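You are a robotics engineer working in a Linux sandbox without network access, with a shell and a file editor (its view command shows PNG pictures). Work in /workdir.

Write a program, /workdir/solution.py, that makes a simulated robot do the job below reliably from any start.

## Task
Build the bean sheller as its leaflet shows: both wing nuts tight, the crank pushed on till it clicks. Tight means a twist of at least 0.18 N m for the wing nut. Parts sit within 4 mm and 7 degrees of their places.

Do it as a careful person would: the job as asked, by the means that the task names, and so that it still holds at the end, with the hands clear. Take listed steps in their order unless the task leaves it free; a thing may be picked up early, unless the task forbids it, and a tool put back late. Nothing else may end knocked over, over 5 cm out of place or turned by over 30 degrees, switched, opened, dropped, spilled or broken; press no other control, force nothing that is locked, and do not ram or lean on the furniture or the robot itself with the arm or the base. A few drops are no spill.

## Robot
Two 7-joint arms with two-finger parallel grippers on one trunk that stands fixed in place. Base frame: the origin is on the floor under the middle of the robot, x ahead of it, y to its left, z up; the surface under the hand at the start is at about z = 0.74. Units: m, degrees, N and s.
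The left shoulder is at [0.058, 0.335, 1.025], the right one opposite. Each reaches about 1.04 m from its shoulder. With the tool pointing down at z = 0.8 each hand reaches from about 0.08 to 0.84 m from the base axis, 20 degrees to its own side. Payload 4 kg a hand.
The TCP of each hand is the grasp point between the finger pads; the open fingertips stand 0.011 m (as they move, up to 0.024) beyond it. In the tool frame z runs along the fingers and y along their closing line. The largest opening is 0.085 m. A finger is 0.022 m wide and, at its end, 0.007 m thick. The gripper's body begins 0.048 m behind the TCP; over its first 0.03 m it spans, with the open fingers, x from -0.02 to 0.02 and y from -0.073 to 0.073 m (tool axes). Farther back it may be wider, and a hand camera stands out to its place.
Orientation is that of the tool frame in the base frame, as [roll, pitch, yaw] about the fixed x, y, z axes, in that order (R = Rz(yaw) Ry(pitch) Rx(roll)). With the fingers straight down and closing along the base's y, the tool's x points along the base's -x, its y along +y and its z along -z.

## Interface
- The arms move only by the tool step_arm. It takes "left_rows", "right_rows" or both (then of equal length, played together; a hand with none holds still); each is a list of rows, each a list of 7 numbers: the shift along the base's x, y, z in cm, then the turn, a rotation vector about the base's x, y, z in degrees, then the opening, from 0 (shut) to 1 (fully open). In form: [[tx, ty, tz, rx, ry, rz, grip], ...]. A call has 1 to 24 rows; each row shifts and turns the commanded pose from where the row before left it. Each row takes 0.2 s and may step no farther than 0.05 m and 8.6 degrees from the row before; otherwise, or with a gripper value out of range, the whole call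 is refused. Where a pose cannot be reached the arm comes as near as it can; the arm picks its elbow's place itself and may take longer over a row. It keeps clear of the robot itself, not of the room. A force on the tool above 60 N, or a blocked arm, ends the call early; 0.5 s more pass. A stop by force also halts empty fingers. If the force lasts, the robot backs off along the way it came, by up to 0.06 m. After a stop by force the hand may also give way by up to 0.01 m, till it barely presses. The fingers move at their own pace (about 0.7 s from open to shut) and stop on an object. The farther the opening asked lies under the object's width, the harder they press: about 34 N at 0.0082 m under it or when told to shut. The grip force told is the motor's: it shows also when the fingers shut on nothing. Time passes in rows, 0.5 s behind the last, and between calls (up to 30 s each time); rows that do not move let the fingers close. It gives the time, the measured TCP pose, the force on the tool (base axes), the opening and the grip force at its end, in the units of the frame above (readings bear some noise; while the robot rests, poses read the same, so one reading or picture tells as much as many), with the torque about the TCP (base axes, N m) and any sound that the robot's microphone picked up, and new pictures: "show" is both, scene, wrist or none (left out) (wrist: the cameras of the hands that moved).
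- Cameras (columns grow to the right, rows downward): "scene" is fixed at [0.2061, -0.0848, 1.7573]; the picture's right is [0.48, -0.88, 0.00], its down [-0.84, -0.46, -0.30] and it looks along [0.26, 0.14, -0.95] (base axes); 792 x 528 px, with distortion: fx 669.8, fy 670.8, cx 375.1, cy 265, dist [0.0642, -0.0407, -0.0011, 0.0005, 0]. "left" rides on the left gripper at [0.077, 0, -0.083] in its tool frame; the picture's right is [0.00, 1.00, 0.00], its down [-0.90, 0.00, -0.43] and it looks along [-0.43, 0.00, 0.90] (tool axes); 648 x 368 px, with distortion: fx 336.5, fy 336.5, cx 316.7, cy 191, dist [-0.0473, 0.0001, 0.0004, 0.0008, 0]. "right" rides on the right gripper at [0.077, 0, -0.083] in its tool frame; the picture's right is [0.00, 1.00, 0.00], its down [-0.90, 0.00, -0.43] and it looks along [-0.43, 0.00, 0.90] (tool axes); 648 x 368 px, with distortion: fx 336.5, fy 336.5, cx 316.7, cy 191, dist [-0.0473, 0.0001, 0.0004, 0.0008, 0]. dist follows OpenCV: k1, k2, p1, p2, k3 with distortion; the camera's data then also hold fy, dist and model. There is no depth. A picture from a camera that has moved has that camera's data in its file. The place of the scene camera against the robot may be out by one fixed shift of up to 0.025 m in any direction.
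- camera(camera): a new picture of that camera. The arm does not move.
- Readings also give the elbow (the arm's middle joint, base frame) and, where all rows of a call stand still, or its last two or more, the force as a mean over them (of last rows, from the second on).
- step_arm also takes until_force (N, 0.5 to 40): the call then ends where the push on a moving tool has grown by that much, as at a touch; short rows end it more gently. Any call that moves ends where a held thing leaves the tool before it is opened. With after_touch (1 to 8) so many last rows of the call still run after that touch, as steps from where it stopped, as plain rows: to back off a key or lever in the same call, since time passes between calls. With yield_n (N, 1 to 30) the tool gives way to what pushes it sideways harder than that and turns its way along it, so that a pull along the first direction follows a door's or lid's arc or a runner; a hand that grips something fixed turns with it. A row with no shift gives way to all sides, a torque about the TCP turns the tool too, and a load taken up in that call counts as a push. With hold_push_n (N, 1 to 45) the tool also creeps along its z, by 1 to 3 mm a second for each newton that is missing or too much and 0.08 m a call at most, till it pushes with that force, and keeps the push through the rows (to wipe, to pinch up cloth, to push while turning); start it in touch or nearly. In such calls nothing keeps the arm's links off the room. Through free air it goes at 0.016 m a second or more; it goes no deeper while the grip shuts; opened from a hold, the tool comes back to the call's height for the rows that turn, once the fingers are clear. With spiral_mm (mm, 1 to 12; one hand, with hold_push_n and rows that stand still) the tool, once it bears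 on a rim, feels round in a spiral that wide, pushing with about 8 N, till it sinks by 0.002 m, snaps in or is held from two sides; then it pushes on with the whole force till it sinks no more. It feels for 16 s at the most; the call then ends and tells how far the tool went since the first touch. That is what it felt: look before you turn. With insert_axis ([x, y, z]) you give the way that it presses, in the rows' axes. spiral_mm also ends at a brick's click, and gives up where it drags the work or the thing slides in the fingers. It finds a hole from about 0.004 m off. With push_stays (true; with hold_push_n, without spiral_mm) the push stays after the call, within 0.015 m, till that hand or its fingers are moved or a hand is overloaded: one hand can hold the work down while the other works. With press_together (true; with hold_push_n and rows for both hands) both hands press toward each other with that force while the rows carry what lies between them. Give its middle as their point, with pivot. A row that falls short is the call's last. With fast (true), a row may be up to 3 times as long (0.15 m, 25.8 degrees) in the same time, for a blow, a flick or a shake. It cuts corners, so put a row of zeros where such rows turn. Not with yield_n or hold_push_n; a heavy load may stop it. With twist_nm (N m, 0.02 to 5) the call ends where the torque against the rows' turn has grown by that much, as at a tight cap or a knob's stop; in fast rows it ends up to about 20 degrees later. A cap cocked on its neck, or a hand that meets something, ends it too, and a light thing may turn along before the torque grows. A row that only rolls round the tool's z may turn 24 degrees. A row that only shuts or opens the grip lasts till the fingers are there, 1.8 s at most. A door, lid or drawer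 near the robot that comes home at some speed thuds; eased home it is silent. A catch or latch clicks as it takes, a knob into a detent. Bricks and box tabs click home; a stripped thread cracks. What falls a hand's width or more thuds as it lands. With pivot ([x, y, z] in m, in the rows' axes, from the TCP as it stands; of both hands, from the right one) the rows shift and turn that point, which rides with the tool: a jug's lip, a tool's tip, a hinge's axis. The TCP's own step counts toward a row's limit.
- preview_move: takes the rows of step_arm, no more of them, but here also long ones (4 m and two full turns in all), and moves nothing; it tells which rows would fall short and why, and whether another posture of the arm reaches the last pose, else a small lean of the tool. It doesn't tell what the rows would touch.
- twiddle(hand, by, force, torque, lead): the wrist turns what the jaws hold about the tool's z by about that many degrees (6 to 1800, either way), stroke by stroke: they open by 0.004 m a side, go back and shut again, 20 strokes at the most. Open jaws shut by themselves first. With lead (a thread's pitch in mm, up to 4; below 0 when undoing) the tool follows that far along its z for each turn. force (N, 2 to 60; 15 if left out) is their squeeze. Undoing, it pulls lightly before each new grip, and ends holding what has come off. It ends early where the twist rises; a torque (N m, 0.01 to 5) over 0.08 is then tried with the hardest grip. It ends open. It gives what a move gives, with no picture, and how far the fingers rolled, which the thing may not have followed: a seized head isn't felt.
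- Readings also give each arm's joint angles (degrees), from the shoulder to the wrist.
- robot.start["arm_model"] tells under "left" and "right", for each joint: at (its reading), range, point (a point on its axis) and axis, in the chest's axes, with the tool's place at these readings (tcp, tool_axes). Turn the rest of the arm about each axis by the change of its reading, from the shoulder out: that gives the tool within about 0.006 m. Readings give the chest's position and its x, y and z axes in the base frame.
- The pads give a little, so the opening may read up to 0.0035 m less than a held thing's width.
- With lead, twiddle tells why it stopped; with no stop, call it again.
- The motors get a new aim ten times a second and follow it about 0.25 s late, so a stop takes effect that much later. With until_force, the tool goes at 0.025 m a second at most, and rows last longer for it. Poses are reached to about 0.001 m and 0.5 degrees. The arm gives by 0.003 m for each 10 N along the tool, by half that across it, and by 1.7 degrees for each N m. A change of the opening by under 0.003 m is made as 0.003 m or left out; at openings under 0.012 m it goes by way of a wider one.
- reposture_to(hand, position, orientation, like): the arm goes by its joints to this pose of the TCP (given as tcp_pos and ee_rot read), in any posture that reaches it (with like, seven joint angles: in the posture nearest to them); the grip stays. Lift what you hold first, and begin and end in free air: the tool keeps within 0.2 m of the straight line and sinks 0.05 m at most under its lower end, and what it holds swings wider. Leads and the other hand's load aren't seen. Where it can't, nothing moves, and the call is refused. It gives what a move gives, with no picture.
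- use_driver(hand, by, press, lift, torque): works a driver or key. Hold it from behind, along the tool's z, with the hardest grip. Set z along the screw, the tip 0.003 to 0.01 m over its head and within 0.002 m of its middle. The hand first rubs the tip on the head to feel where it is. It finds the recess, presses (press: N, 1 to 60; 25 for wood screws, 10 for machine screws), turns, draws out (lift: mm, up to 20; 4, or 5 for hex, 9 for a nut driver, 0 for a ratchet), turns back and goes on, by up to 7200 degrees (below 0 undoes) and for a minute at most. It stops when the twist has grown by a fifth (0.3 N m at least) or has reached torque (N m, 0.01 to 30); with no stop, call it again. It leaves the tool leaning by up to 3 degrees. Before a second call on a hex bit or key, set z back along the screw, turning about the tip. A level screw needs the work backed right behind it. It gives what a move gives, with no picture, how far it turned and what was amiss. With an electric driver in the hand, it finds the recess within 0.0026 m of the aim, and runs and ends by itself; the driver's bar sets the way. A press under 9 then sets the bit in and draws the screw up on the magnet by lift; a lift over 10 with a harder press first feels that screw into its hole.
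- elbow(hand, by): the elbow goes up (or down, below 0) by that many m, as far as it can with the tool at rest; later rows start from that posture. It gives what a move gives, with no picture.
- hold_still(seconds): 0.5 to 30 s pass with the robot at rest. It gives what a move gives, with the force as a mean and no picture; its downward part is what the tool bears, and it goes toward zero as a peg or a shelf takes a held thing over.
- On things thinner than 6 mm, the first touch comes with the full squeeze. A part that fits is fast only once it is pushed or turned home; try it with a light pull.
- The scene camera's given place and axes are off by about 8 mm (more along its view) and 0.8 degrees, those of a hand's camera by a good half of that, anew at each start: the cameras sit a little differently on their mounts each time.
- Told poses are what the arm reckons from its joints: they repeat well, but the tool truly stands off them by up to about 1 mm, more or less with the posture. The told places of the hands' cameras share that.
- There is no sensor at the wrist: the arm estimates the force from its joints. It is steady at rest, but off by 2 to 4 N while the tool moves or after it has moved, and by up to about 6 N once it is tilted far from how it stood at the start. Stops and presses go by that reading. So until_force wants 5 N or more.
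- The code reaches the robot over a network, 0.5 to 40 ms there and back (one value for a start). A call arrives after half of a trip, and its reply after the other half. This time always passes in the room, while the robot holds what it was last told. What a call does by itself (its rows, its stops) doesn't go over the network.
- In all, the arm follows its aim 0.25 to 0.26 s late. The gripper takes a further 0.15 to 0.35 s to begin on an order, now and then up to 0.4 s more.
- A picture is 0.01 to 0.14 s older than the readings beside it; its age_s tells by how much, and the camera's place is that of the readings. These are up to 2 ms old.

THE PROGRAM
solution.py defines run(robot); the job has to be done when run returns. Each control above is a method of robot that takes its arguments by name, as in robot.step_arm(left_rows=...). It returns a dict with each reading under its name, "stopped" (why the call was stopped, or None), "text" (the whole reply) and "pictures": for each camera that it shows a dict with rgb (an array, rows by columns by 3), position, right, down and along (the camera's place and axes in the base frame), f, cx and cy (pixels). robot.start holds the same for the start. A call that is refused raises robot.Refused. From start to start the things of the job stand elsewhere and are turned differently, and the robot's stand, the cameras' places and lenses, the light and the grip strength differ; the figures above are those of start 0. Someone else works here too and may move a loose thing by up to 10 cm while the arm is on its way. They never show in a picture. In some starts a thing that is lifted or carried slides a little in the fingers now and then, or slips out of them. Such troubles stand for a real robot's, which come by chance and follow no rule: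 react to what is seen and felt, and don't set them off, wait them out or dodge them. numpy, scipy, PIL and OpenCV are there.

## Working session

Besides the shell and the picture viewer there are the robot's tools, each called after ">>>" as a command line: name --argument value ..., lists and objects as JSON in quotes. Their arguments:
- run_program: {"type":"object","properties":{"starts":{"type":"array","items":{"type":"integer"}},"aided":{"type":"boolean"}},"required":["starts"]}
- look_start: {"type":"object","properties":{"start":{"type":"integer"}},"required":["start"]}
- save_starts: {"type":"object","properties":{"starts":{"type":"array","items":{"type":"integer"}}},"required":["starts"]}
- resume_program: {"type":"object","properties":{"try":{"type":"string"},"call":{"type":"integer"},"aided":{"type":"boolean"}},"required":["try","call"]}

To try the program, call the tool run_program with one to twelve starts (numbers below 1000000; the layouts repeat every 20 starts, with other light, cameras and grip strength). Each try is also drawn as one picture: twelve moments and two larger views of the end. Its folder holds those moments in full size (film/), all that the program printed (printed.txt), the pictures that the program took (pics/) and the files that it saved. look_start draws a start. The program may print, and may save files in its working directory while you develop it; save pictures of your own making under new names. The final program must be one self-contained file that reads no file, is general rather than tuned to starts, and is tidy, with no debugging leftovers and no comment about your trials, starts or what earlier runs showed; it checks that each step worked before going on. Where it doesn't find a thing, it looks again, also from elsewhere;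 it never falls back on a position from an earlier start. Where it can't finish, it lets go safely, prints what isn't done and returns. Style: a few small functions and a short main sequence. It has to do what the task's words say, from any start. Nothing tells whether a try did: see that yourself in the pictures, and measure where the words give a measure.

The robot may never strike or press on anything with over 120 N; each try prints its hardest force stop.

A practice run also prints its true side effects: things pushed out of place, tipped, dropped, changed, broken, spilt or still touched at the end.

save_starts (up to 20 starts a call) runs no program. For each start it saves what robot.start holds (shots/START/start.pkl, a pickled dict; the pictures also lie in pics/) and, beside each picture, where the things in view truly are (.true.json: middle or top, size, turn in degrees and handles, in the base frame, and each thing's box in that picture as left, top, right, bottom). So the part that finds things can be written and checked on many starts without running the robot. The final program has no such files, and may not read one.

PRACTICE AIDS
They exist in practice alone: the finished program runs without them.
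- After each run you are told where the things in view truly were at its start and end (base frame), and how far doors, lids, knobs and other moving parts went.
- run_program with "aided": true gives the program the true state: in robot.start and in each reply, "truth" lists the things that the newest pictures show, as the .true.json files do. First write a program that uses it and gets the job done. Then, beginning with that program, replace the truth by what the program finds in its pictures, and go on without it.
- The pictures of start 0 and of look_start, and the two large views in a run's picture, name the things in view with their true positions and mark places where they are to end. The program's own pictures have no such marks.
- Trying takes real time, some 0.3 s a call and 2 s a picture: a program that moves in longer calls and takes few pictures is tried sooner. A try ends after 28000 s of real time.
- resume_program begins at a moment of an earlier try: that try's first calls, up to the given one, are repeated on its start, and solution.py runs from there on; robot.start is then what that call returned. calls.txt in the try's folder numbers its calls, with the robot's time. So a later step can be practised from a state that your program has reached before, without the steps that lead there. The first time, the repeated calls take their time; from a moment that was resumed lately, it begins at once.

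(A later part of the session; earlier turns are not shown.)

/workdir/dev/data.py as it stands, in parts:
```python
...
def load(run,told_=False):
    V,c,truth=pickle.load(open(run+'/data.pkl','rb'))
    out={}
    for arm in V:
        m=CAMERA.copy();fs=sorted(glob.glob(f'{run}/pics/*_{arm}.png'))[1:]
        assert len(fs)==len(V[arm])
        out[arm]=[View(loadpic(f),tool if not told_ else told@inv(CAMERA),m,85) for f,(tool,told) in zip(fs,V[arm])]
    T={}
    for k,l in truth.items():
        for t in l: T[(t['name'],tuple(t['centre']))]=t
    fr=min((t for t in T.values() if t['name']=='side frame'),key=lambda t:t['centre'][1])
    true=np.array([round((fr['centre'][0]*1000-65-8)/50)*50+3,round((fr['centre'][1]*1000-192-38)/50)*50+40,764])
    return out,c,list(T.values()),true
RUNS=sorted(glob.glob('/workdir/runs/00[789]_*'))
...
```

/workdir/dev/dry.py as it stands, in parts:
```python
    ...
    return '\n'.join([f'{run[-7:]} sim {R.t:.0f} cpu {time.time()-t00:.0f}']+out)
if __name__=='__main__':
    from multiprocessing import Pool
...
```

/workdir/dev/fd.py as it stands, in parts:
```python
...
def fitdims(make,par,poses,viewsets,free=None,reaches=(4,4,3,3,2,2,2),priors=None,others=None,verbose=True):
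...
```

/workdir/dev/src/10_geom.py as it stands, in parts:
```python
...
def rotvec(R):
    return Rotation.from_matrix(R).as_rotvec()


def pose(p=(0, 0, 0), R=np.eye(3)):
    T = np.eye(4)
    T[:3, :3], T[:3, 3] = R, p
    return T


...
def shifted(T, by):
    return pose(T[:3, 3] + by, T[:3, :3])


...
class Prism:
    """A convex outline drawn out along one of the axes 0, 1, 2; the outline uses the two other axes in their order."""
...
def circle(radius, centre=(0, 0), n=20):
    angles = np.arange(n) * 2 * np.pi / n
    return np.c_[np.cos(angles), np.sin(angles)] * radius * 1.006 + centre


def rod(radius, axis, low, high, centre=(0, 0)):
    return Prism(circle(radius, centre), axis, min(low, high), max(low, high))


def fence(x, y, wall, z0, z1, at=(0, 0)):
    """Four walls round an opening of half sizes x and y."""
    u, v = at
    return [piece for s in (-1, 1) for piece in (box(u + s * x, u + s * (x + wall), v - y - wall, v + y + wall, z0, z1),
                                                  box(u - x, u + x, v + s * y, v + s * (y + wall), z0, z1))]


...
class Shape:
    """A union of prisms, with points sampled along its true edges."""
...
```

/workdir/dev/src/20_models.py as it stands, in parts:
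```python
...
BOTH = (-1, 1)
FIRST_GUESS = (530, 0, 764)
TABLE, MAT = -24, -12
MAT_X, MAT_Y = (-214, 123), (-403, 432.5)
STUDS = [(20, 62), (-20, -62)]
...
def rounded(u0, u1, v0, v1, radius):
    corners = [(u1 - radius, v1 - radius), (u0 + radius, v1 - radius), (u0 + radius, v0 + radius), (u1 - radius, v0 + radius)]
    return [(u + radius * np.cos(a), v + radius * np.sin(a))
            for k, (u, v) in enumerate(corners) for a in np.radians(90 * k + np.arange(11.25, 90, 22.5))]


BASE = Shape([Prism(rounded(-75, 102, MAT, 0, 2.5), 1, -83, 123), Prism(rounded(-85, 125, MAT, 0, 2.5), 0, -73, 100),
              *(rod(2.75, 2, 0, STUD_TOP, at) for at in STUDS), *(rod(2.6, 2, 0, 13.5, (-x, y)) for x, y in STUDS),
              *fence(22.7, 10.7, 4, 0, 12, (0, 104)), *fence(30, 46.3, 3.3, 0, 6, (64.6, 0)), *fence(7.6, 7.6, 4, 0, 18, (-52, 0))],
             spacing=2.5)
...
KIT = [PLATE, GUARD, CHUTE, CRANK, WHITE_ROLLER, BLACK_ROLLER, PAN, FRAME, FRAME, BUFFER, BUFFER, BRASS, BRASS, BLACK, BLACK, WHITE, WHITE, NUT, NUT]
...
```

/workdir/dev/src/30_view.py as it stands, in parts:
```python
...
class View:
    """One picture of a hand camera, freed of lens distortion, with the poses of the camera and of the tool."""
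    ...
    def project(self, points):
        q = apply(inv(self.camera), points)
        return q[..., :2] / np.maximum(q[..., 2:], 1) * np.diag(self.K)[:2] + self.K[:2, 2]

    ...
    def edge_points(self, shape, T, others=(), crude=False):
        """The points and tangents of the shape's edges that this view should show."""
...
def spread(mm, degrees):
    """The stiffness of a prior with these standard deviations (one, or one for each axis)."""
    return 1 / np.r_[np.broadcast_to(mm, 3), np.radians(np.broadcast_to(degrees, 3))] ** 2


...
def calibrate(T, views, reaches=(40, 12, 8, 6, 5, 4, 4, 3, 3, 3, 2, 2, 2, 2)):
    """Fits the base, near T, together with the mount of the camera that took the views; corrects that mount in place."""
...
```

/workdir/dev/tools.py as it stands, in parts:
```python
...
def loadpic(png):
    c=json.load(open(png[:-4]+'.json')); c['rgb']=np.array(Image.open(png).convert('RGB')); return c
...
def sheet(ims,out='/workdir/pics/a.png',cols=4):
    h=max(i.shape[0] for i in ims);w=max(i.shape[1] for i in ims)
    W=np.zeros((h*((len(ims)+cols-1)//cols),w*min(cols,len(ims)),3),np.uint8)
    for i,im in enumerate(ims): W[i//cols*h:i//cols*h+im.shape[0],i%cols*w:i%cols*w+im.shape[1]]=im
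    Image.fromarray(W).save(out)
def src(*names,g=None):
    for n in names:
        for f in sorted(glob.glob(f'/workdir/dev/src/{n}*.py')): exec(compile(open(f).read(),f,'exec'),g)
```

```bash
cd /workdir/runs; grep -v found 010_start36/log.txt | cut -c1-190; grep -v found 010_start20/log.txt | tail -12 | cut -c1-250; grep -v "None |  \[\]" 010_start20/texts.txt | tail -8 | cut -c1-600
```

```text
[11 50s] align left [ 4.65 -0.27  0.47] 0.6
[28 147s] align right [5.43 0.91 0.83] 0.51
[38 173s] leaflet [165.48  16.99 -23.21] 0.48
[39 197s] == saved survey
[39 197s] move side frame left 2.2 [  70.02  249.41   97.06 -127.07 -127.34    0.29] [   0.     62.    110.04  127.28 -127.28    0.  ] True
[43 205s] before grasp [ 0.38  0.11 -0.43  0.05  0.39  0.04] 0.34
[50 214s] gripped 60.1 35.8 [ 0.5 -0.4  1.2] [-0.04 -0.09  0.19 -0.3  -0.39 -0.29]
[52 216s] in hand [-0.33  0.   -0.    0.23  0.59  0.32] 0.67 60.1
[55 226s] in hand [ 0.18 -0.07  0.08 -0.19 -0.15  0.04] 0.56 60.1
[55 226s] base seen [ 0.15 -0.69 -0.01 -0.02 -0.04  0.04] 0.56
[62 236s] sink stopped in row 12 (left hand): the force on the tool changed by as much as was asked; the commanded pose now lies on the row's line, as far along as the tool got [ -0.13  -0.2
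[64 246s] spiral time_s: 245.9 [ 0.9   0.1  46.22 -0.22 -0.42 -0.06]
[65 251s] sink stopped in row 24 (left hand): the force on the tool changed by as much as was asked; the commanded pose now lies on the row's line, as far along as the tool got [-0.27 -0.11 
[69 255s] seated [ 0.84 -0.38  0.02 -0.09  0.15  0.27] 0.06
[70 256s] == saved 0 side frame
[70 256s] move side frame left 1.7 [  69.86  189.86   97.46 -127.   -127.28    0.44] [   0.    -62.    110.04  127.28 -127.28    0.  ] True
[73 266s] before grasp [ 0.42 -0.15 -0.62  0.3   0.49  0.12] 0.37
[80 275s] gripped 60.1 38.7 [1.  0.5 0.2] [-0.5   0.38 -0.92 -0.17  0.24  0.3 ]
[82 277s] in hand [-0.2  -0.03  1.18 -0.07 -0.18 -0.17] 0.65 60.1
[85 287s] in hand [ 0.26 -0.06  0.06 -0.21 -0.11 -0.02] 0.67 60.1
[85 287s] base seen [ 0.36 -0.43  0.13  0.07 -0.01 -0.14] 0.46
[95 310s] sink None [-0.92  0.61  0.52  0.22  0.17 -0.33] [-0.3 -0.3  3.2]
[99 315s] seated [0. 0. 0. 0. 0. 0.] None
[100 315s] == saved 1 side frame
[100 315s] move brass bearing left 8.3 [  58.79 -128.75   18.32  -63.86  152.64    8.56] [ -0.94  62.    79.88   0.   165.    -0.  ] True
[105 328s] before grasp [ 1.13 -0.35 -0.42 -0.2  -0.14 -0.81] 0.39
[112 337s] gripped 24.1 38.2 [ 1.1 -0.1  0.1] [ 0.12 -0.8  -0.29  0.24 -0.01 -0.12]
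[114 338s] in hand [-1.3  -0.01  0.65  0.19  0.34  0.22] 0.57 24.1
[118 345s] in hand [-0.22  0.01  0.17  0.31  0.24  0.06] 0.62 24.1
[118 345s] base seen [ 0.7  -0.59  0.28 -0.11  0.08 -0.05] 0.54
[118 345s] mate seen [ 0.97 -0.43  0.01  0.09  0.17  0.16] 0.61
[126 360s] sink None [ 0.5  -0.06  0.18 -0.57 -0.31  0.1 ] [0.3 1.3 0.1]
[130 364s] seated [0. 0. 0. 0. 0. 0.] None
[131 365s] == saved 2 brass bearing
[131 365s] move brass bearing right 11.6 [ 140.92 -294.94    4.14  179.83   -1.69    0.72] [-160.    -30.     17.12  127.28 -127.28    0.  ] False
[136 399s] before grasp [ 0.06 -0.84 -0.06  0.61  0.56  0.7 ] 0.34
[143 409s] gripped 28.1 42.4 [ 1.9   1.19 -1.  ] [-0.25  0.71  1.22 -0.08  0.06  0.12]
[145 411s] in hand [-0.88 -0.05 -0.11  0.36 -1.12  0.16] 0.54 28.1
[149 423s] in hand [-0.16 -0.01  0.28 -0.11 -0.27 -0.09] 0.49 28.1
[151 426s] set down None [ 0.48 -0.09 -0.85  0.08  0.07 -0.28] [ 2.7   1.29 -0.1 ]
[155 431s] lies [ 0.44 -1.61 -0.21  0.41  0.12  0.75] 0.33
[155 431s] move brass bearing right 4.9 [-159.5   -31.81   16.7  -179.58   -1.18    0.19] [ -0.   -62.    98.91 180.     0.     0.  ] True
[158 439s] before grasp [ 0.21 -0.28 -0.23  0.05  0.36  0.03] 0.34
[165 448s] gripped 24.1 35.6 [ 3.2   1.19 -0.1 ] [ 0.01 -0.35 -0.7  -0.08  0.35  0.48]
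[167 450s] in hand [-0.56 -0.02  1.19 -0.1  -0.13 -0.26] 0.5 24.1
[171 455s] in hand [-0.55 -0.05  0.81 -0.02 -0.74 -0.23] 0.53 24.1
[171 455s] base seen [-0.61 -0.33 -0.06  0.04 -0.02 -0.07] 0.45
[171 455s] mate seen [-0.58  0.45  0.02 -0.04 -0.16 -0.42] 0.53
[179 468s] sink None [-0.18  0.69  0.22  0.05  0.18 -0.21] [ 4.81  1.78 -0.4 ]
[183 472s] seated [0. 0. 0. 0. 0. 0.] None
[184 473s] == saved 3 brass bearing
[184 473s] move black roller left 0.8 [-25.99 300.25  16.73 127.4  126.93  -0.25] [  0.     6.    65.95 127.28 127.28  -0.  ] True
[188 485s] before grasp [ 0.66 -0.57 -0.46  0.62  0.    0.26] 0.34
[195 494s] gripped 28.8 32.8 [1.6 0.5 0.4] [-1.04  0.4  -0.29 -0.02  0.01  0.  ]
[197 496s] in hand [0.05 0.02 0.55 0.18 0.2  0.03] 0.49 28.8
[201 501s] in hand [ 0.12  0.01 -0.    0.09 -0.87 -0.04] 0.5 28.8
[201 501s] base seen [ 0.07 -0.03 -0.01 -0.02 -0.12  0.1 ] 0.56
[209 513s] sink stopped in row 6 (left hand): the force on the tool changed by as much as was asked; the commanded pose now lies on the row's line, as far along as the tool got [ 0.53 -0.21 
[211 530s] spiral time_s: 529.5 [-0.94 -1.1  -0.05 -1.05  0.07  0.65]
[212 530s] sink None [-0.    0.   -0.05 -0.    0.   -0.  ] [0.5 0.7 2.1]
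[216 536s] seated [0. 0. 0. 0. 0. 0.] None
[217 536s] == saved 4 black roller
[217 536s] move white bearing left 3.8 [  77.58 -195.93   17.61    3.    164.65   -0.9 ] [  2.69  62.   101.05 178.46   0.   -23.49] True
[222 556s] before grasp [ 1.04  0.02 -0.25  0.32 -0.14  1.46] 0.41
[229 565s] gripped 24.1 34.5 [-0.1 -0.  -1.1] [ 0.77  0.22 -0.19 -0.35 -0.01  0.04]
[231 567s] in hand [-1.24  0.05  0.5  -0.14  0.43 -0.15] 0.55 24.1
[235 579s] in hand [-0.03  0.01  0.05  0.19  0.14  0.06] 0.55 24.1
[235 579s] base seen [ 0.04 -0.37  0.28 -0.07 -0.04  0.03] 0.44
[235 579s] mate seen [-1.    0.38  0.01  0.07 -0.11  0.57] 0.72
[243 591s] sink None [ 0.53 -0.38 -0.12 -0.11 -0.24  0.26] [-1.4  0.5 -0.5]
[247 595s] seated [0. 0. 0. 0. 0. 0.] None
[248 596s] == saved 5 white bearing
[248 596s] move white bearing right 5.0 [ 146.46 -234.     13.69  163.77   73.68    0.95] [ -0.   -62.    97.91 180.     0.     0.  ] True
[253 617s] before grasp [-0.56 -0.79  0.18 -0.01  0.41 -0.2 ] 0.45
[260 626s] gripped 24.1 37.7 [ 0.51  1.6  -0.1 ] [ 0.28 -0.96 -0.47 -0.31 -0.04  0.04]
[262 628s] in hand [-0.22 -0.1  -0.08  0.53  0.05  0.02] 0.46 24.1
[266 634s] in hand [ 0.05  0.06  0.07  0.18  0.01 -0.1 ] 0.51 24.1
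[266 634s] base seen [-0.56 -0.25 -0.23  0.03 -0.11  0.01] 0.45
[266 634s] mate seen [-0.05  0.7   0.01 -0.06 -0.1   0.11] 0.54
[274 647s] sink None [-0.05  0.34 -1.19  0.13 -0.02 -0.33] [ 1.51  2.79 -0.2 ]
[278 651s] seated [0. 0. 0. 0. 0. 0.] None
[279 652s] == saved 6 white bearing
[279 652s] move white roller left 0.8 [-95.9  300.41  17.12 126.99 127.1   -0.52] [  0.     6.    96.95 127.28 127.28  -0.  ] True
[284 665s] before grasp [ 0.55 -0.09 -0.65  0.73 -0.01  0.  ] 0.33
[291 675s] gripped 28.8 33.3 [2.1 0.5 0. ] [ 0.18  0.09  0.36 -0.11  0.14 -0.1 ]
[293 676s] in hand [-1.24  0.01 -0.    0.01 -1.73  0.14] 0.38 28.8
[297 682s] in hand [ 0.1  -0.   -0.26 -0.06  0.85 -0.03] 0.49 28.8
[297 682s] base seen [ 0.19 -0.1  -0.07 -0.02 -0.12  0.1 ] 0.55
[305 692s] sink None [ 0.21 -0.55  0.61 -0.27  0.05  0.23] [-0.2  0.9  2.4]
[309 696s] seated [0. 0. 0. 0. 0. 0.] None
[310 697s] == saved 7 white roller
[310 697s] move black bearing right 7.9 [  33.71 -294.5    17.09   88.01 -142.05   11.73] [ -0.94  62.   132.88 178.46  -0.    23.49] True
[314 706s] before grasp [ 0.11 -0.13 -0.07  0.   -0.03  0.11] 0.32
[321 716s] gripped 24.1 38.3 [ 0.9  0.6 -0.1] [ 0.43  0.8  -0.09  0.03  0.22  0.42]
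[323 717s] in hand [-0.95 -0.08  0.12 -0.16 -1.1   0.24] 0.48 24.1
[327 725s] in hand [-0.06  0.01  0.13 -0.01  0.48  0.24] 0.35 24.1
[327 725s] base seen [-0.15 -0.23  0.64 -0.21 -0.13 -0.04] 0.42
[327 725s] mate seen [-0.61  0.31  0.01  0.01 -0.07  0.62] 0.64
[334 734s] sink None [ 0.27  0.23  0.45 -0.36 -0.24  0.17] [2.11 2.89 2.  ]
[338 738s] seated [0. 0. 0. 0. 0. 0.] None
[339 739s] == saved 8 black bearing
[339 739s] move black bearing right 5.7 [ 152.92 -362.75    3.88  177.46  -27.62    0.06] [  4.5  -62.   129.41 180.     0.     0.  ] True
[342 744s] before grasp [-1.37  0.25 -0.01 -0.01  0.07  0.36] 0.38
[349 753s] gripped 24.1 33.7 [2.8  0.49 0.1 ] [-0.06  0.2  -0.6   0.09 -0.06  0.27]
[351 754s] in hand [-0.16 -0.15 -0.1  -0.06  0.24 -0.43] 0.43 24.1
[355 758s] in hand [ 0.3   0.01 -0.2  -0.24 -0.45 -0.04] 0.36 24.1
[355 758s] base seen [-0.38 -0.49  0.06 -0.05 -0.09 -0.03] 0.44
[355 758s] mate seen [-0.26  0.6   0.01 -0.07 -0.12  0.13] 0.51
[362 767s] sink None [ 0.25  0.19 -0.23  0.21 -0.26 -0.03] [3.8  0.79 0.1 ]
[366 771s] seated [0. 0. 0. 0. 0. 0.] None
[367 772s] == saved 9 black bearing
[367 772s] move red buffer right 6.3 [  22.39 -365.56   25.43 -148.6    85.79   19.12] [ -1.03  62.   145.72   0.   165.    -0.  ] True
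[370 806s] before grasp [ 0.66 -1.34 -0.07  0.16  0.01  1.32] 0.53
[377 815s] gripped 6.8 0.0 [ 2.8   1.59 -1.4 ] [ 0.18 -0.53 -0.23 -0.31 -0.07 -0.05]
[377 815s] SNAG the red buffer is not between the fingers
[82 246s] in hand [-0.69  0.11  0.3   0.35  0.37  0.16] 0.57 60.1
[86 252s] in hand [-0.39 -0.05  0.33 -0.44  1.07 -0.01] 0.44 60.1
[86 252s] base seen [ 0.37  0.32  0.18  0.1  -0.09 -0.05] 0.49
[95 273s] sink stopped in row 23 (left hand): the force on the tool changed by as much as was asked; the commanded pose now lies on the row's line, as far along as the tool got [ 0.01  0.95  5.05  0.27 -0.31  0.51] [0.7 3.9 0.2]
[97 290s] spiral time_s: 290.4 [ 0.42  1.21  3.13 -0.62 -0.42  0.52]
[98 292s] sink stopped in row 4 (left hand): the force on the tool changed by as much as was asked; the commanded pose now lies on the row's line, as far along as the tool got [-0.07  0.06  3.13  0.1   0.1   0.  ] [1.2 1.7 1.4]
[100 309s] spiral time_s: 308.8 [ 0.52 -0.85  2.72  0.3   0.3   0.71]
[101 310s] sink stopped in row 3 (left hand): the force on the tool changed by as much as was asked; the commanded pose now lies on the row's line, as far along as the tool got [-0.47 -0.1   2.63 -0.1   0.2   0.01] [0.5 1.6 2.9]
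[103 319s] spiral time_s: 318.9 [-0.97 -0.74  2.23 -0.9   0.21 -1.29]
[104 320s] sink stopped in row 3 (left hand): the force on the tool changed by as much as was asked; the commanded pose now lies on the row's line, as far along as the tool got [-0.39 -0.15  2.33 -0.    0.1   0.  ] [-0.   2.7 -1. ]
[106 337s] spiral time_s: 337.4 [ 0.28  0.14  1.43  0.6  -0.21  0.69]
[106 337s] SNAG the side frame does not go in
96 camera {'camera': 'left'} None | taken []
98 step_arm {'until_force': 6} stopped in row 4 (left hand): the force on the tool changed by as much as was asked; the commanded pose now lies on the row's line, as far along as the tool got |  []
99 camera {'camera': 'left'} None | taken []
101 step_arm {'until_force': 6} stopped in row 3 (left hand): the force on the tool changed by as much as was asked; the commanded pose now lies on the row's line, as far along as the tool got |  []
102 camera {'camera': 'left'} None | taken []
103 step_arm {'hold_push_n': 8, 'spiral_mm': 4, 'insert_axis': [0.0001865560094851368, -1.0019545091496491e-05, -0.9999999825482321]} stopped in row 2 (left hand): it sank and bears again, or is held from two sides; the commanded pose is now the measured one |  []
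104 step_arm {'until_force': 6} stopped in row 3 (left hand): the force on the tool changed by as much as was asked; the commanded pose now lies on the row's line, as far along as the tool got |  []
105 camera {'camera': 'left'} None | taken []
```

```bash
cd /workdir/runs; for s in 20 36 37 38; do echo $s; grep -E "sink|spiral|align|SNAG" 010_start$s/log.txt | sed -E 's/stopped in row ([0-9]+)[^[]*/STOP\1 /; s/time_s: [0-9.]+//' ; done; grep -h spiral 010_start36/texts.txt | cut -c150-600; grep -h sound 010_start*/texts.txt | head -5 | cut -c1-300
```

```text
20
[11 50s] align left [-0.23 -0.07  0.73] 0.58
[28 121s] align right [-0.06  0.09  0.21] 0.55
[62 213s] sink STOP12 [ -0.18  -0.34 126.66   0.02  -0.11   0.12] [-0.2  2.5 -2.5]
[64 222s] spiral  [ 0.84  0.4  46.06  0.12 -0.01  0.12]
[65 228s] sink STOP24 [-0.    0.1   0.46 -0.    0.1  -0.  ] [ 0.8  1.5 -0.7]
[95 273s] sink STOP23 [ 0.01  0.95  5.05  0.27 -0.31  0.51] [0.7 3.9 0.2]
[97 290s] spiral  [ 0.42  1.21  3.13 -0.62 -0.42  0.52]
[98 292s] sink STOP4 [-0.07  0.06  3.13  0.1   0.1   0.  ] [1.2 1.7 1.4]
[100 309s] spiral  [ 0.52 -0.85  2.72  0.3   0.3   0.71]
[101 310s] sink STOP3 [-0.47 -0.1   2.63 -0.1   0.2   0.01] [0.5 1.6 2.9]
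[103 319s] spiral  [-0.97 -0.74  2.23 -0.9   0.21 -1.29]
[104 320s] sink STOP3 [-0.39 -0.15  2.33 -0.    0.1   0.  ] [-0.   2.7 -1. ]
[106 337s] spiral  [ 0.28  0.14  1.43  0.6  -0.21  0.69]
[106 337s] SNAG the side frame does not go in
36
[11 50s] align left [ 4.65 -0.27  0.47] 0.6
[28 147s] align right [5.43 0.91 0.83] 0.51
[62 236s] sink STOP12 [ -0.13  -0.24 126.42  -0.12   0.28  -0.15] [ 0.   0.6 -1.8]
[64 246s] spiral  [ 0.9   0.1  46.22 -0.22 -0.42 -0.06]
[65 251s] sink STOP24 [-0.27 -0.11  0.72 -0.    0.1   0.  ] [ 0.1  0.  -0.9]
[95 310s] sink None [-0.92  0.61  0.52  0.22  0.17 -0.33] [-0.3 -0.3  3.2]
[126 360s] sink None [ 0.5  -0.06  0.18 -0.57 -0.31  0.1 ] [0.3 1.3 0.1]
[179 468s] sink None [-0.18  0.69  0.22  0.05  0.18 -0.21] [ 4.81  1.78 -0.4 ]
[209 513s] sink STOP6 [ 0.53 -0.21  5.24  0.05 -0.03  0.05] [-0.1 -0.4  1.5]
[211 530s] spiral  [-0.94 -1.1  -0.05 -1.05  0.07  0.65]
[212 530s] sink None [-0.    0.   -0.05 -0.    0.   -0.  ] [0.5 0.7 2.1]
[243 591s] sink None [ 0.53 -0.38 -0.12 -0.11 -0.24  0.26] [-1.4  0.5 -0.5]
[274 647s] sink None [-0.05  0.34 -1.19  0.13 -0.02 -0.33] [ 1.51  2.79 -0.2 ]
[305 692s] sink None [ 0.21 -0.55  0.61 -0.27  0.05  0.23] [-0.2  0.9  2.4]
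[334 734s] sink None [ 0.27  0.23  0.45 -0.36 -0.24  0.17] [2.11 2.89 2.  ]
[362 767s] sink None [ 0.25  0.19 -0.23  0.21 -0.26 -0.03] [3.8  0.79 0.1 ]
[377 815s] SNAG the red buffer is not between the fingers
37
[11 49s] align left [-5.43 -4.81  1.16] 0.55
[28 122s] align right [-5.62 -5.69  0.88] 0.52
[65 224s] sink STOP3 [-0.43  0.37  0.58  0.24  0.28  0.14] [-1.3 -1.1 -1.5]
[94 275s] sink STOP24 [-0.18  0.31  4.05 -0.02 -0.08  0.03] [ 1.1  0.4 -2.7]
[96 292s] spiral  [ 0.72  2.06  3.29  0.79 -0.06  1.43]
[97 294s] sink STOP3 [-0.   -0.05  3.29  0.    0.    0.1 ] [-0.4  1.3 -0. ]
[99 302s] spiral  [-0.51 -0.97  2.96 -1.3   0.29 -0.99]
[100 304s] sink STOP4 [-0.03 -0.03  2.94  0.2  -0.2  -0.  ] [ 0.4  1.7 -2.1]
[102 310s] spiral  [-0.14 -0.49  2.54 -0.3  -0.6  -0.21]
[103 312s] sink STOP4 [ 0.22 -0.33  2.53 -0.    0.   -0.  ] [ 0.3  0.7 -3.3]
[105 329s] spiral  [ 1.19 -1.47  1.52 -0.49 -0.51  0.4 ]
[105 329s] SNAG the side frame does not go in
38
[11 49s] align left [-0.02  0.84  0.96] 0.53
[28 122s] align right [0.11 0.58 0.8 ] 0.57
[65 224s] sink None [-0.28 -0.27  0.35 -0.04 -0.03  0.21] [-0.6 -0.9  3.5]
[93 257s] sink STOP13 [ -0.05   0.6  125.67   0.25   0.05   0.22] [ 0.1 -1.1 -1.8]
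[95 270s] spiral  [ 0.33  0.67 45.17  0.35  0.05  0.22]
[97 276s] sink None [-0.6  -0.3  -0.33  0.    0.   -0.  ] [ 0.4 -1.3 -3.2]
[127 322s] sink None [-0.24 -0.53  1.39 -0.15 -0.13  0.35] [ 0.6 -1.   0.3]
[158 375s] sink None [ 0.03 -0.03 -1.04 -0.14 -0.1  -0.09] [-2.9   0.49  1.  ]
[188 420s] sink STOP6 [-0.16 -0.59  3.43  0.07 -0.08 -0.04] [-0.3 -1.7  0.1]
[190 432s] spiral  [-1.75 -3.49 -1.16 -1.83 -0.77  0.27]
[191 433s] sink None [ 0.01 -0.03 -1.38  0.1  -0.1  -0.  ] [-0.4 -1.2 -1.8]
[222 475s] sink None [-0.19 -0.23 -0.14 -0.09 -0.02  0.04] [-0.3 -0.4 -0.4]
[253 522s] sink None [ 0.56  0.22 -0.11 -0.05 -0.24 -0.06] [-0.5  1.3  0.1]
[283 565s] sink None [ 0.35  0.25  0.26 -0.22  0.02 -0.01] [-0.6 -0.8  1.4]
[311 603s] sink None [ 0.04 -0.59  0.63 -0.01  0.02 -0.01] [-2.2   0.39  0.9 ]
[316 608s] SNAG there is no way to take the black bearing

 (left hand): it sank and bears again, or is held from two sides; the commanded pose is now the measured one |  []
```

View /workdir/runs/010_start36/film.png

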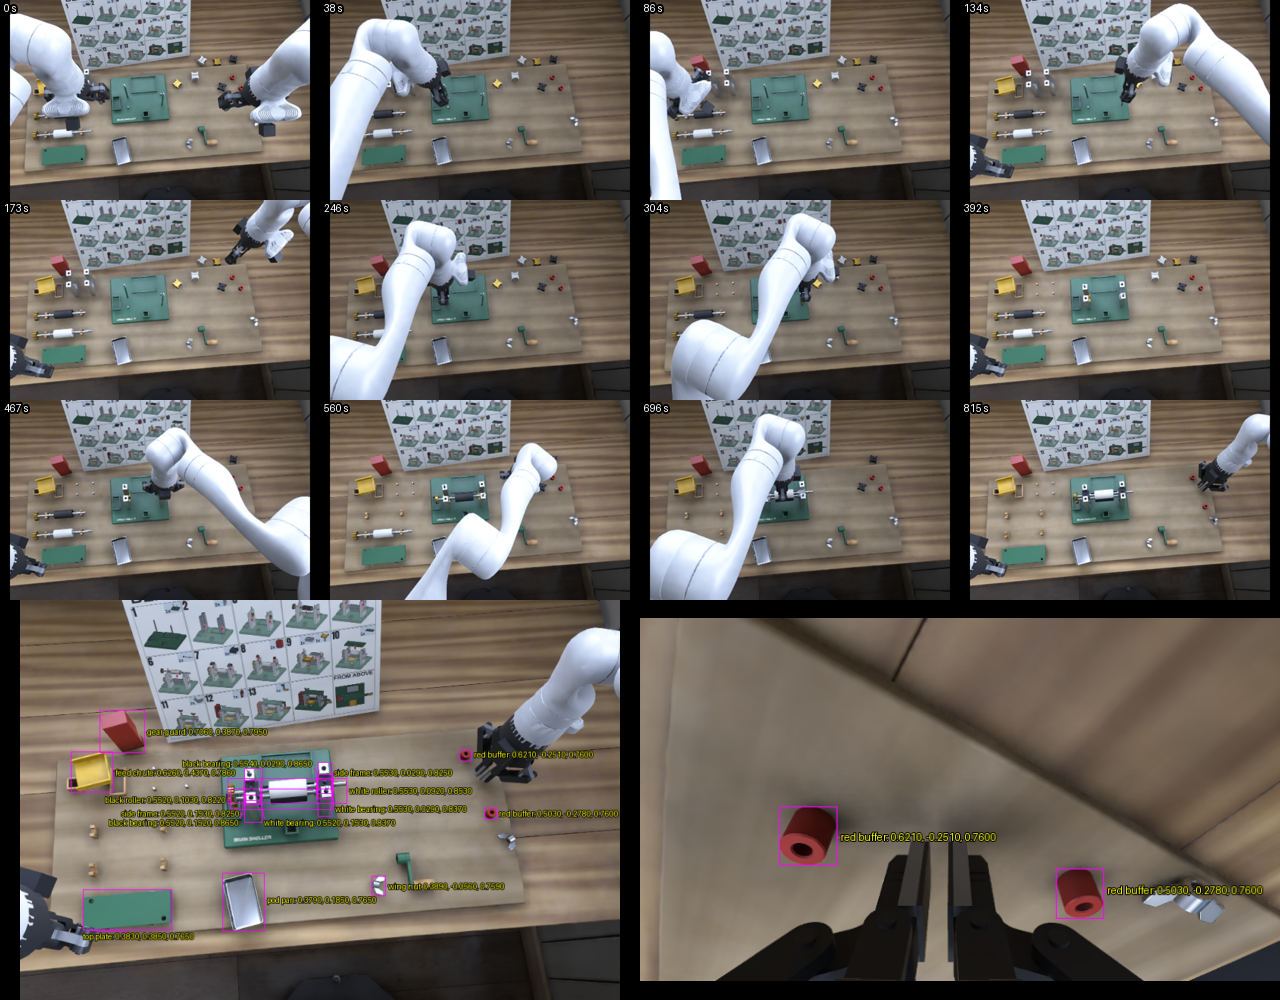

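```bash
cd /workdir/dev; cat fd.py; cat d1.py | head -40
```

```text
from data import *
from scipy.spatial import cKDTree
def fitdims(make,par,poses,viewsets,free=None,reaches=(4,4,3,3,2,2,2),priors=None,others=None,verbose=True):
    par=dict(par);names=list(free if free is not None else par);poses=list(poses);p0=dict(par);anch=list(poses)
    n=len(names);N=n+6*len(poses)
    for reach in reaches:
        S=make(**par);D=[make(**{**par,k:par[k]+0.01}) for k in names]
        H=np.zeros((N,N));g=np.zeros(N);sh=[]
        for i,k in enumerate(names): H[i,i]+=1/4;g[i]+=(p0[k]-par[k])/4
        def allrows(s,ref):
            out=[]
            for e,e0 in zip([e for p in s.pieces for e in p.edges()]+list(s.marks),[e for p in ref.pieces for e in p.edges()]+list(ref.marks)):
                c=max(1,round(np.linalg.norm(e0[1]-e0[0])/ref.spacing));t=(np.arange(c)[:,None]+.5)/c
                out.append(e[0]+(e[1]-e[0])*t)
            return np.concatenate(out)
        A=allrows(S,S);dA=np.array([(allrows(d,S)-A)/0.01 for d in D]).reshape(n,len(A),3)
        tree=cKDTree(A)
        for j,(T,views) in enumerate(zip(poses,viewsets)):
            pr=spread(30,60) if priors is None else priors[j]
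            s=slice(n+6*j,n+6*j+6);H[s,s]+=np.diag(pr);g[s]+=pr*offset(T,anch[j]);cols=np.r_[np.arange(n),np.arange(n+6*j,n+6*j+6)]
            for v in views:
                pts,gr,off,w=edge_terms(v,*v.edge_points(S,T,others[j] if others else ()),reach)
                if not len(pts): continue
                idx=tree.query(apply(inv(T),pts))[1]
                J=np.c_[np.einsum('knj,nj->nk',dA[:,idx]@T[:3,:3].T,gr),twist_rows(pts,gr,T[:3,3])]
                H[np.ix_(cols,cols)]+=J.T*w@J;g[cols]+=J.T@(w*off);sh+=list(w)
        x=np.linalg.solve(H,g)
        for i,k in enumerate(names): par[k]+=x[i]
        poses=[twisted(T,x[n+6*j:n+6*j+6]) for j,T in enumerate(poses)]
    if verbose: print('share %.2f'%np.mean(sh),{k:round(float(par[k]),2) for k in names})
    return par,poses
from dims import *
ML=pose();MR=pose()
L={n:mkview('004_start0','%03d_left'%n,ML) for n in (3,6,8,11,13,17,20,22,26,28,30,34,36,39,41,45,47,51,53)}
def base(x0,x1,y0,y1,t,sy,sx,sr,sh,dh,dr,gy,gx_,gy_,gw,gh,px,px_,py_,pw,ph,cx,c_,cw,ch):
    return Shape([box(x0,x1,y0,y1,-t,0)]+[rod(sr,2,0,sh,(s*sx,s*sy)) for s in(-1,1)]+[rod(dr,2,0,dh,(-s*sx,s*sy)) for s in(-1,1)]
      +fence(gx_,gy_,gw,0,gh,(0,gy))+fence(px_,py_,pw,0,ph,(px,0))+fence(c_,c_,cw,0,ch,(cx,0)),spacing=3)
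par=dict(x0=-73,x1=99,y0=-83,y1=122,t=12,sy=62,sx=20,sr=3,sh=142,dh=12,dr=3,gy=101,gx_=22.5,gy_=10,gw=4,gh=14,px=64,px_=28,py_=46,pw=3,ph=6,cx=-51,c_=7,cw=4,ch=18)
V=[L[n] for n in (3,6,8,11,13,17,20,22)]
T,sh=calibrate(base(**par),pose((508,38,764)),V[:5],spread((20,20,3),(.3,.3,3)));print(T[:3,3],sh,ML[:3,3])
par,(T,)=fitdims(base,par,[T],[V],mounts=[ML],priors=[spread((20,20,3),(.3,.3,3))],reaches=(8,6,6,5,4,4,3,3,2,2,2,1.5,1.5))
pickle.dump((ML,par,T),open('cal0.pkl','wb'))
sheet([overlay(v,[(base(**par),T)],800) for v in V[1:5]],cols=2)
```

```bash
cd /workdir/dev; export OMP_NUM_THREADS=1; sed -i 's/TABLE, MAT = -24, -12/TABLE, MAT = -26, -14/; s/FIRST_GUESS = (530, 0, 764)/FIRST_GUESS = (530, 0, 766)/' src/20_models.py; sed -i 's/\*50+40,764\]/*50+40,766]/; s/return out,c,list/return out,c+(0,0,2),list/' data.py; cat > d5.py <<'E'
from fd import *
import data,fd
def base(x0,x1,y0,y1,t,r,sr,sh,dr,dh,gx,gy,gw,gh,gc,px,py,pw,ph,pc,c_,cw,ch,cc):
    return Shape([Prism(rounded(x0,x1,-t,0,r),1,y0+r*.8,y1-r*.8),Prism(rounded(y0,y1,-t,0,r),0,x0+r*.8,x1-r*.8),
              *(rod(sr, 2, 0, sh, at) for at in STUDS), *(rod(dr, 2, 0, dh, (-x, y)) for x, y in STUDS),
              *fence(gx,gy,gw,0,gh,(0,gc)),*fence(px,py,pw,0,ph,(pc,0)),*fence(c_,c_,cw,0,ch,(cc,0))],spacing=2.5)
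par=dict(x0=-75,x1=102,y0=-85,y1=125,t=14,r=2.5,sr=2.75,sh=140,dr=2.6,dh=13,gx=22.7,gy=10.7,gw=4,gh=12,gc=104,px=30,py=46.3,pw=3.3,ph=6,pc=64.6,c_=7.6,cw=4,ch=18,cc=-52)
for it in range(3):
    data.BASE=base(**par);sets=[];poses=[];E=[]
    for run in RUNS[::2]:
        V,c,T,true=load(run)
        for arm in V:
            vs=V[arm][1:4] if arm=='left' else V[arm][:3]
            o,sh=calibrate(pose(c),vs);sets.append(vs);poses.append(o);E.append([*(o[:3,3]-true),sh])
    print(np.mean(E,0),np.std(E,0))
    par,_=fitdims(base,par,poses,sets,reaches=(3,2,2),priors=[spread(3,.05)]*len(poses))
E
time python3 d5.py
```

```text
[-0.11  0.06 -1.42  0.54] [0.44 0.53 0.36 0.04]
share 0.57 {'x0': -74.66, 'x1': 101.48, 'y0': -84.62, 'y1': 124.6, 't': 7.52, 'r': 1.54, 'sr': 2.73, 'sh': 140.42, 'dr': 2.43, 'dh': 13.72, 'gx': 22.85, 'gy': 10.94, 'gw': 3.71, 'gh': 12.11, 'gc': 104.08, 'px': 30.03, 'py': 46.39, 'pw': 3.25, 'ph': 5.93, 'pc': 64.66, 'c_': 7.64, 'cw': 3.94, 'ch': 18.37, 'cc': -52.0}
[-0.05  0.02 -1.26  0.58] [0.44 0.53 0.34 0.03]
share 0.59 {'x0': -74.53, 'x1': 101.15, 'y0': -84.35, 'y1': 124.39, 't': 6.78, 'r': 0.48, 'sr': 2.71, 'sh': 140.91, 'dr': 2.35, 'dh': 14.33, 'gx': 22.85, 'gy': 10.96, 'gw': 3.67, 'gh': 12.62, 'gc': 104.01, 'px': 30.08, 'py': 46.44, 'pw': 3.14, 'ph': 6.25, 'pc': 64.69, 'c_': 7.63, 'cw': 3.92, 'ch': 18.87, 'cc': -51.96}
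[-0.    0.04 -1.49  0.6 ] [0.45 0.52 0.34 0.04]
share 0.61 {'x0': -74.48, 'x1': 101.1, 'y0': -84.32, 'y1': 124.39, 't': 5.61, 'r': 0.04, 'sr': 2.7, 'sh': 141.39, 'dr': 2.29, 'dh': 14.94, 'gx': 22.82, 'gy': 10.94, 'gw': 3.68, 'gh': 13.23, 'gc': 103.92, 'px': 30.12, 'py': 46.47, 'pw': 3.03, 'ph': 6.66, 'pc': 64.73, 'c_': 7.63, 'cw': 3.91, 'ch': 19.46, 'cc': -51.95}
real	0m40.307s
user	0m40.884s
sys	0m0.726s
```

```bash
cd /workdir/dev; ls ../runs/010_start36/pics | head -60 | tr '\n' ' '; cat > t1.py <<'E'
from tools import *
ims=[np.array(Image.open(f'/workdir/runs/010_start36/pics/{n}.png').convert('RGB')) for n in ('055_left','069_left','118_left','130_left')]
sheet([cv2.resize(i,None,fx=1.4,fy=1.4,interpolation=cv2.INTER_CUBIC) for i in ims],cols=2)
E
python3 t1.py
```

```text
000_left.json 000_left.png 000_right.json 000_right.png 000_scene.json 000_scene.png 006_left.json 006_left.png 009_left.json 009_left.png 012_left.json 012_left.png 015_left.json 015_left.png 018_left.json 018_left.png 020_left.json 020_left.png 023_left.json 023_left.png 026_left.json 026_left.png 029_left.json 029_left.png 033_right.json 033_right.png 036_right.json 036_right.png 039_right.json 039_right.png 041_right.json 041_right.png 043_right.json 043_right.png 046_right.json 046_right.png 048_right.json 048_right.png 051_right.json 051_right.png 057_left.json 057_left.png 067_left.json 067_left.png 071_left.json 071_left.png 079_left.json 079_left.png 086_left.json 086_left.png 091_left.json 091_left.png 100_left.json 100_left.png 104_left.json 104_left.png 119_left.json 119_left.png 126_left.json 126_left.png Traceback (most recent call last):
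  File "/workdir/dev/t1.py", line 2, in <module>
    ims=[np.array(Image.open(f'/workdir/runs/010_start36/pics/{n}.png').convert('RGB')) for n in ('055_left','069_left','118_left','130_left')]
                  ~~~~~~~~~~^^^^^^^^^^^^^^^^^^^^^^^^^^^^^^^^^^^^^^^^^^^
    fp = builtins.open(filename, "rb")
FileNotFoundError: [Errno 2] No such file or directory: '/workdir/runs/010_start36/pics/055_left.png'
```

View /workdir/pics/a.png

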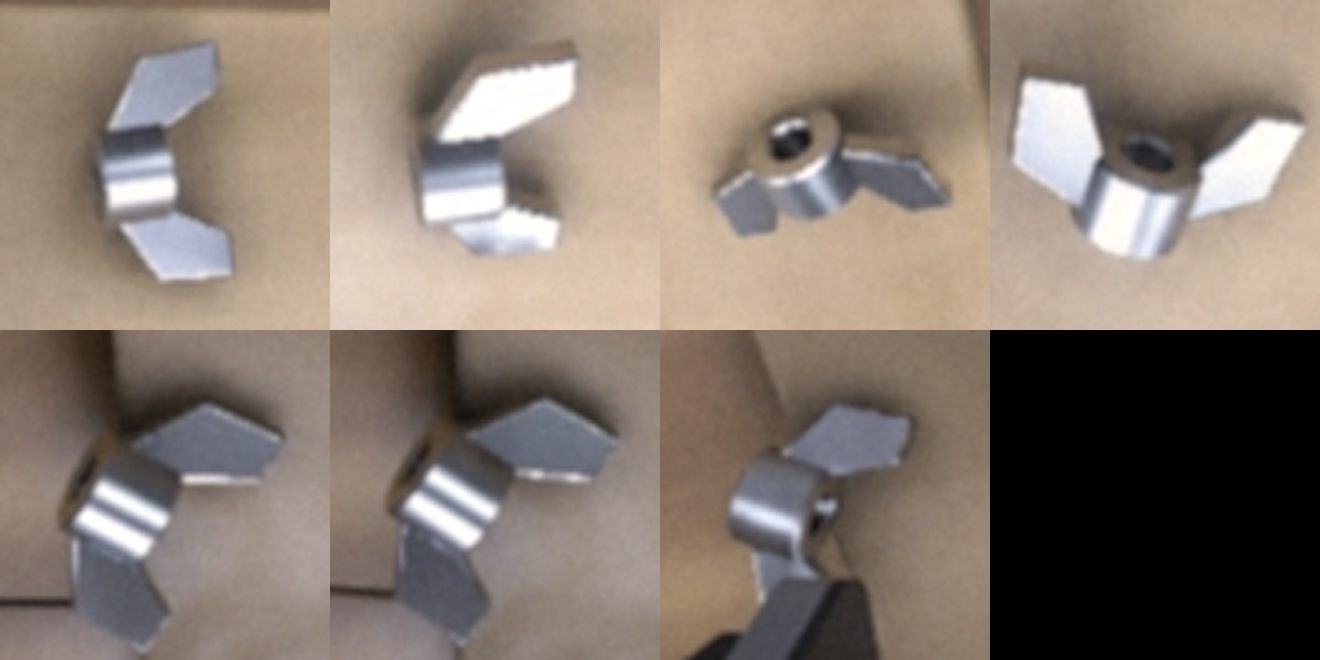

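```bash
cd /workdir/dev; sed -n '38,45p' ../runs/010_start36/calls.txt; sed -n '38,45p' ../runs/010_start36/texts.txt | cut -c1-60; cat > shots.py <<'E'
from tools import *
src('10','20','30','35',g=globals())
KN={k.name:k for k in KIT}
def show(T): return np.r_[T[:3,3],np.degrees(rotvec(T[:3,:3]))].round(2)
def shots(run):
    run=run if run[0]=='/' else '/workdir/runs/'+run
    S=[];f=open(run+'/shots.pkl','rb')
    while True:
        try: S.append(pickle.load(f))
        except EOFError: break
    fs=[p for p in sorted(glob.glob(run+'/pics/*t.png'),key=lambda p:int(os.path.basename(p).split('_')[0]))][-len(S):]
    for s,p in zip(S,fs): s['file']=p
    return {s['n']:s for s in S}
def view(s): return View(loadpic(s['file']),s['tool'],s['mount'],s['width'])
def draw(s,k=1.4,model=True,crop=None):
    v=view(s);im=cv2.resize(v.rgb,None,fx=k,fy=k,interpolation=cv2.INTER_CUBIC)
    items=[(BASE,pose())]+[(KN[n].shape,T) for n,T in s['parts']]+([(KN[s['load']].shape,s['tool']@s['hold'])] if s['load'] else [])
    if model:
        for it in items:
            for p in (v.project(v.edge_points(*it,[o for o in items if o is not it])[0])+.5)*k-.5: cv2.circle(im,(int(p[0]*8),int(p[1]*8)),6,(255,0,255),-1,cv2.LINE_AA,3)
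    if crop: im=im[int(crop[1]*k):int(crop[3]*k),int(crop[0]*k):int(crop[2]*k)].copy()
    cv2.putText(im,str(s['n']),(5,20),0,.7,(255,255,0),2)
    return im
if __name__=='__main__':
    import sys
    a=sys.argv[1:];model='m' in a;a=[x for x in a if x!='m'];ims=[]
    for x in a:
        if '_' in x: S=shots(x)
        else: ims.append(draw(S[max(n for n in S if n<=int(x))],1.2 if len(a)<7 else .8,model))
    sheet(ims,cols=2 if len(a)<7 else 3)
E
python3 shots.py 010_start36 55 69 118 130
```

```text
38 172.6 s camera
39 196.6 s step_arm
40 198.2 s step_arm
41 201.0 s reposture_to
42 204.9 s reposture_to
43 204.9 s camera
44 206.1 s step_arm
45 209.2 s step_arm
38 camera {'camera': 'right'} None | taken []
39 step_arm {} None |  []
40 step_arm {} None |  []
41 reposture_to {'hand': 'right', 'position': [0.32999999999
42 reposture_to {'hand': 'left', 'position': [0.622641981835
43 camera {'camera': 'left'} None | taken []
44 step_arm {} None |  []
45 step_arm {'until_force': 7} None |  []
```

View /workdir/pics/a.png

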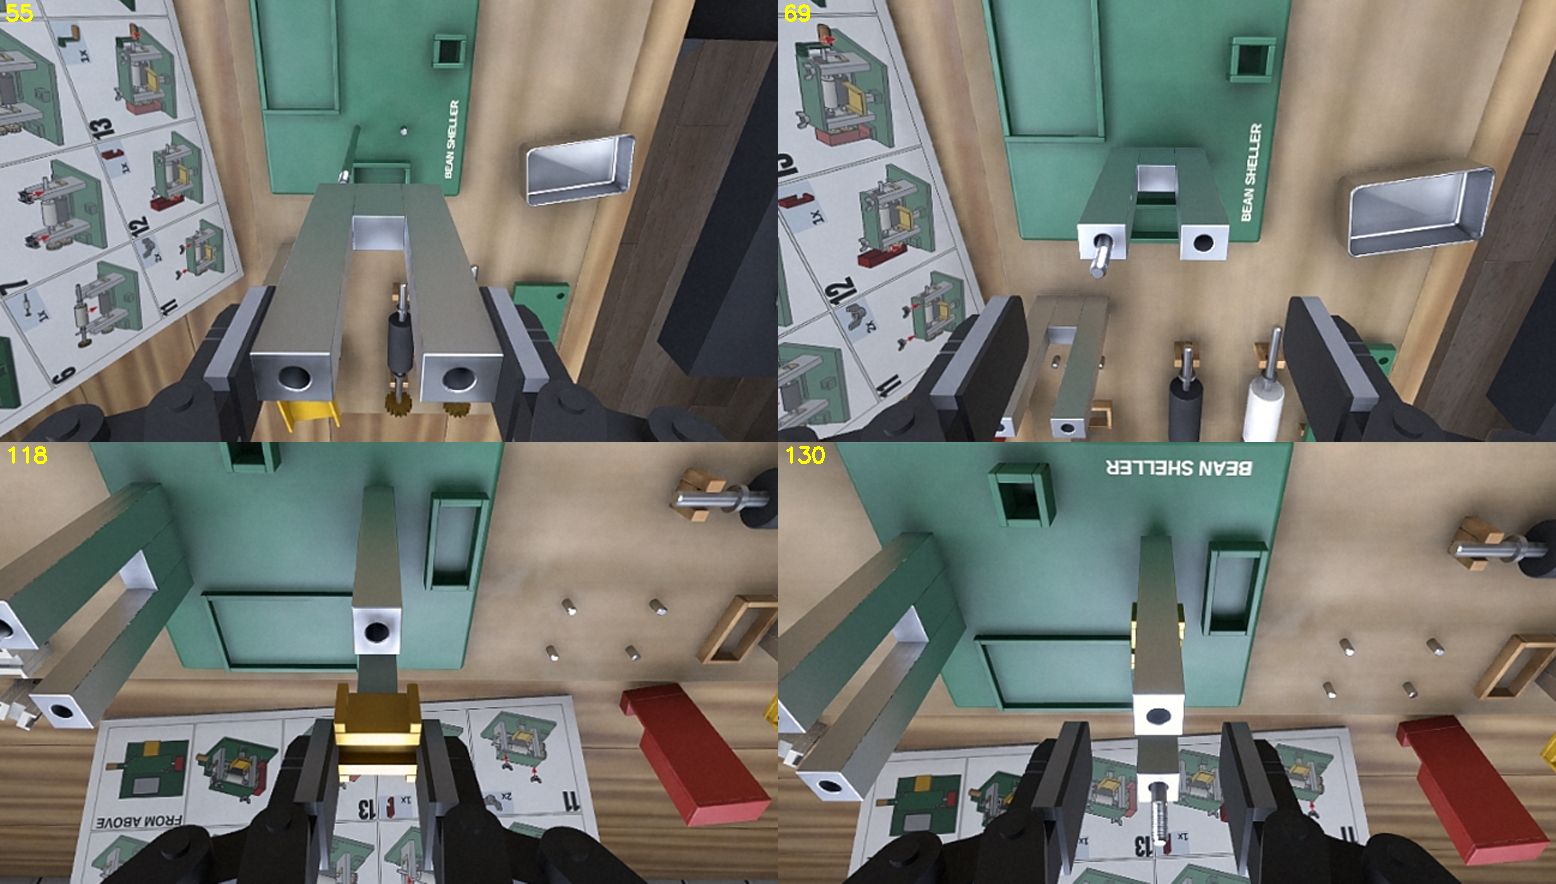

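```bash
cd /workdir/dev; export OMP_NUM_THREADS=1; cat > d5.py <<'E'
from fd import *
import data,fd
def base(x0,x1,y0,y1,t,r,sr,sh,dr,dh,gx,gy,gw,gh,gc,px,py,pw,ph,pc,c_,cw,ch,cc):
    return Shape([Prism(rounded(x0,x1,-t,0,r),1,y0+r*.6,y1-r*.6),Prism(rounded(y0,y1,-t,0,r),0,x0+r*.6,x1-r*.6),
              *(rod(sr, 2, 0, sh, at) for at in STUDS), *(rod(dr, 2, 0, dh, (-x, y)) for x, y in STUDS),
              *fence(gx,gy,gw,0,gh,(0,gc)),*fence(px,py,pw,0,ph,(pc,0)),*fence(c_,c_,cw,0,ch,(cc,0))],spacing=2.5)
par=dict(x0=-75,x1=102,y0=-85,y1=125,t=14,r=3.5,sr=2.75,sh=140,dr=2.4,dh=13,gx=22.8,gy=10.9,gw=3.8,gh=12,gc=104,px=30,py=46.4,pw=3.1,ph=5,pc=64.6,c_=7.6,cw=4,ch=18,cc=-52)
for it in range(3):
    data.BASE=base(**par);sets=[];poses=[];E=[]
    for run in RUNS[::2]:
        V,c,T,true=load(run)
        for arm in V:
            vs=V[arm][1:4] if arm=='left' else V[arm][:3]
            o,sh=calibrate(pose(c),vs);sets.append(vs);poses.append(o);E.append([*(o[:3,3]-true),sh])
    print(np.mean(E,0),np.std(E,0))
    poses=[shifted(p,-Z*np.mean(E,0)[2]) for p in poses]
    par,_=fitdims(base,par,poses,sets,reaches=(3,2,2),priors=[spread((3,3,.003),.05)]*len(poses),free=[k for k in par if k!='t'])
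E
time python3 d5.py
```

```text
[-0.03  0.05 -0.97  0.55] [0.45 0.54 0.46 0.04]
share 0.54 {'x0': -74.43, 'x1': 101.24, 'y0': -84.12, 'y1': 124.41, 'r': 2.48, 'sr': 2.71, 'sh': 139.61, 'dr': 2.48, 'dh': 12.44, 'gx': 22.76, 'gy': 10.88, 'gw': 3.84, 'gh': 10.87, 'gc': 103.98, 'px': 29.84, 'py': 46.28, 'pw': 3.33, 'ph': 4.84, 'pc': 64.52, 'c_': 7.61, 'cw': 4.04, 'ch': 16.96, 'cc': -51.92}
[-0.05  0.04 -0.05  0.56] [0.45 0.52 0.38 0.03]
share 0.56 {'x0': -74.27, 'x1': 101.07, 'y0': -83.86, 'y1': 124.14, 'r': 1.93, 'sr': 2.71, 'sh': 139.39, 'dr': 2.5, 'dh': 12.67, 'gx': 22.77, 'gy': 10.9, 'gw': 3.79, 'gh': 11.22, 'gc': 103.89, 'px': 29.86, 'py': 46.22, 'pw': 3.4, 'ph': 5.28, 'pc': 64.42, 'c_': 7.62, 'cw': 3.99, 'ch': 17.26, 'cc': -51.87}
[-0.06  0.04 -0.02  0.57] [0.45 0.51 0.39 0.03]
share 0.57 {'x0': -74.14, 'x1': 100.77, 'y0': -83.6, 'y1': 123.87, 'r': 1.15, 'sr': 2.71, 'sh': 139.29, 'dr': 2.49, 'dh': 12.82, 'gx': 22.77, 'gy': 10.9, 'gw': 3.76, 'gh': 11.4, 'gc': 103.84, 'px': 29.87, 'py': 46.2, 'pw': 3.41, 'ph': 5.45, 'pc': 64.37, 'c_': 7.62, 'cw': 3.97, 'ch': 17.41, 'cc': -51.84}
real	0m43.062s
user	0m43.090s
sys	0m0.804s
```

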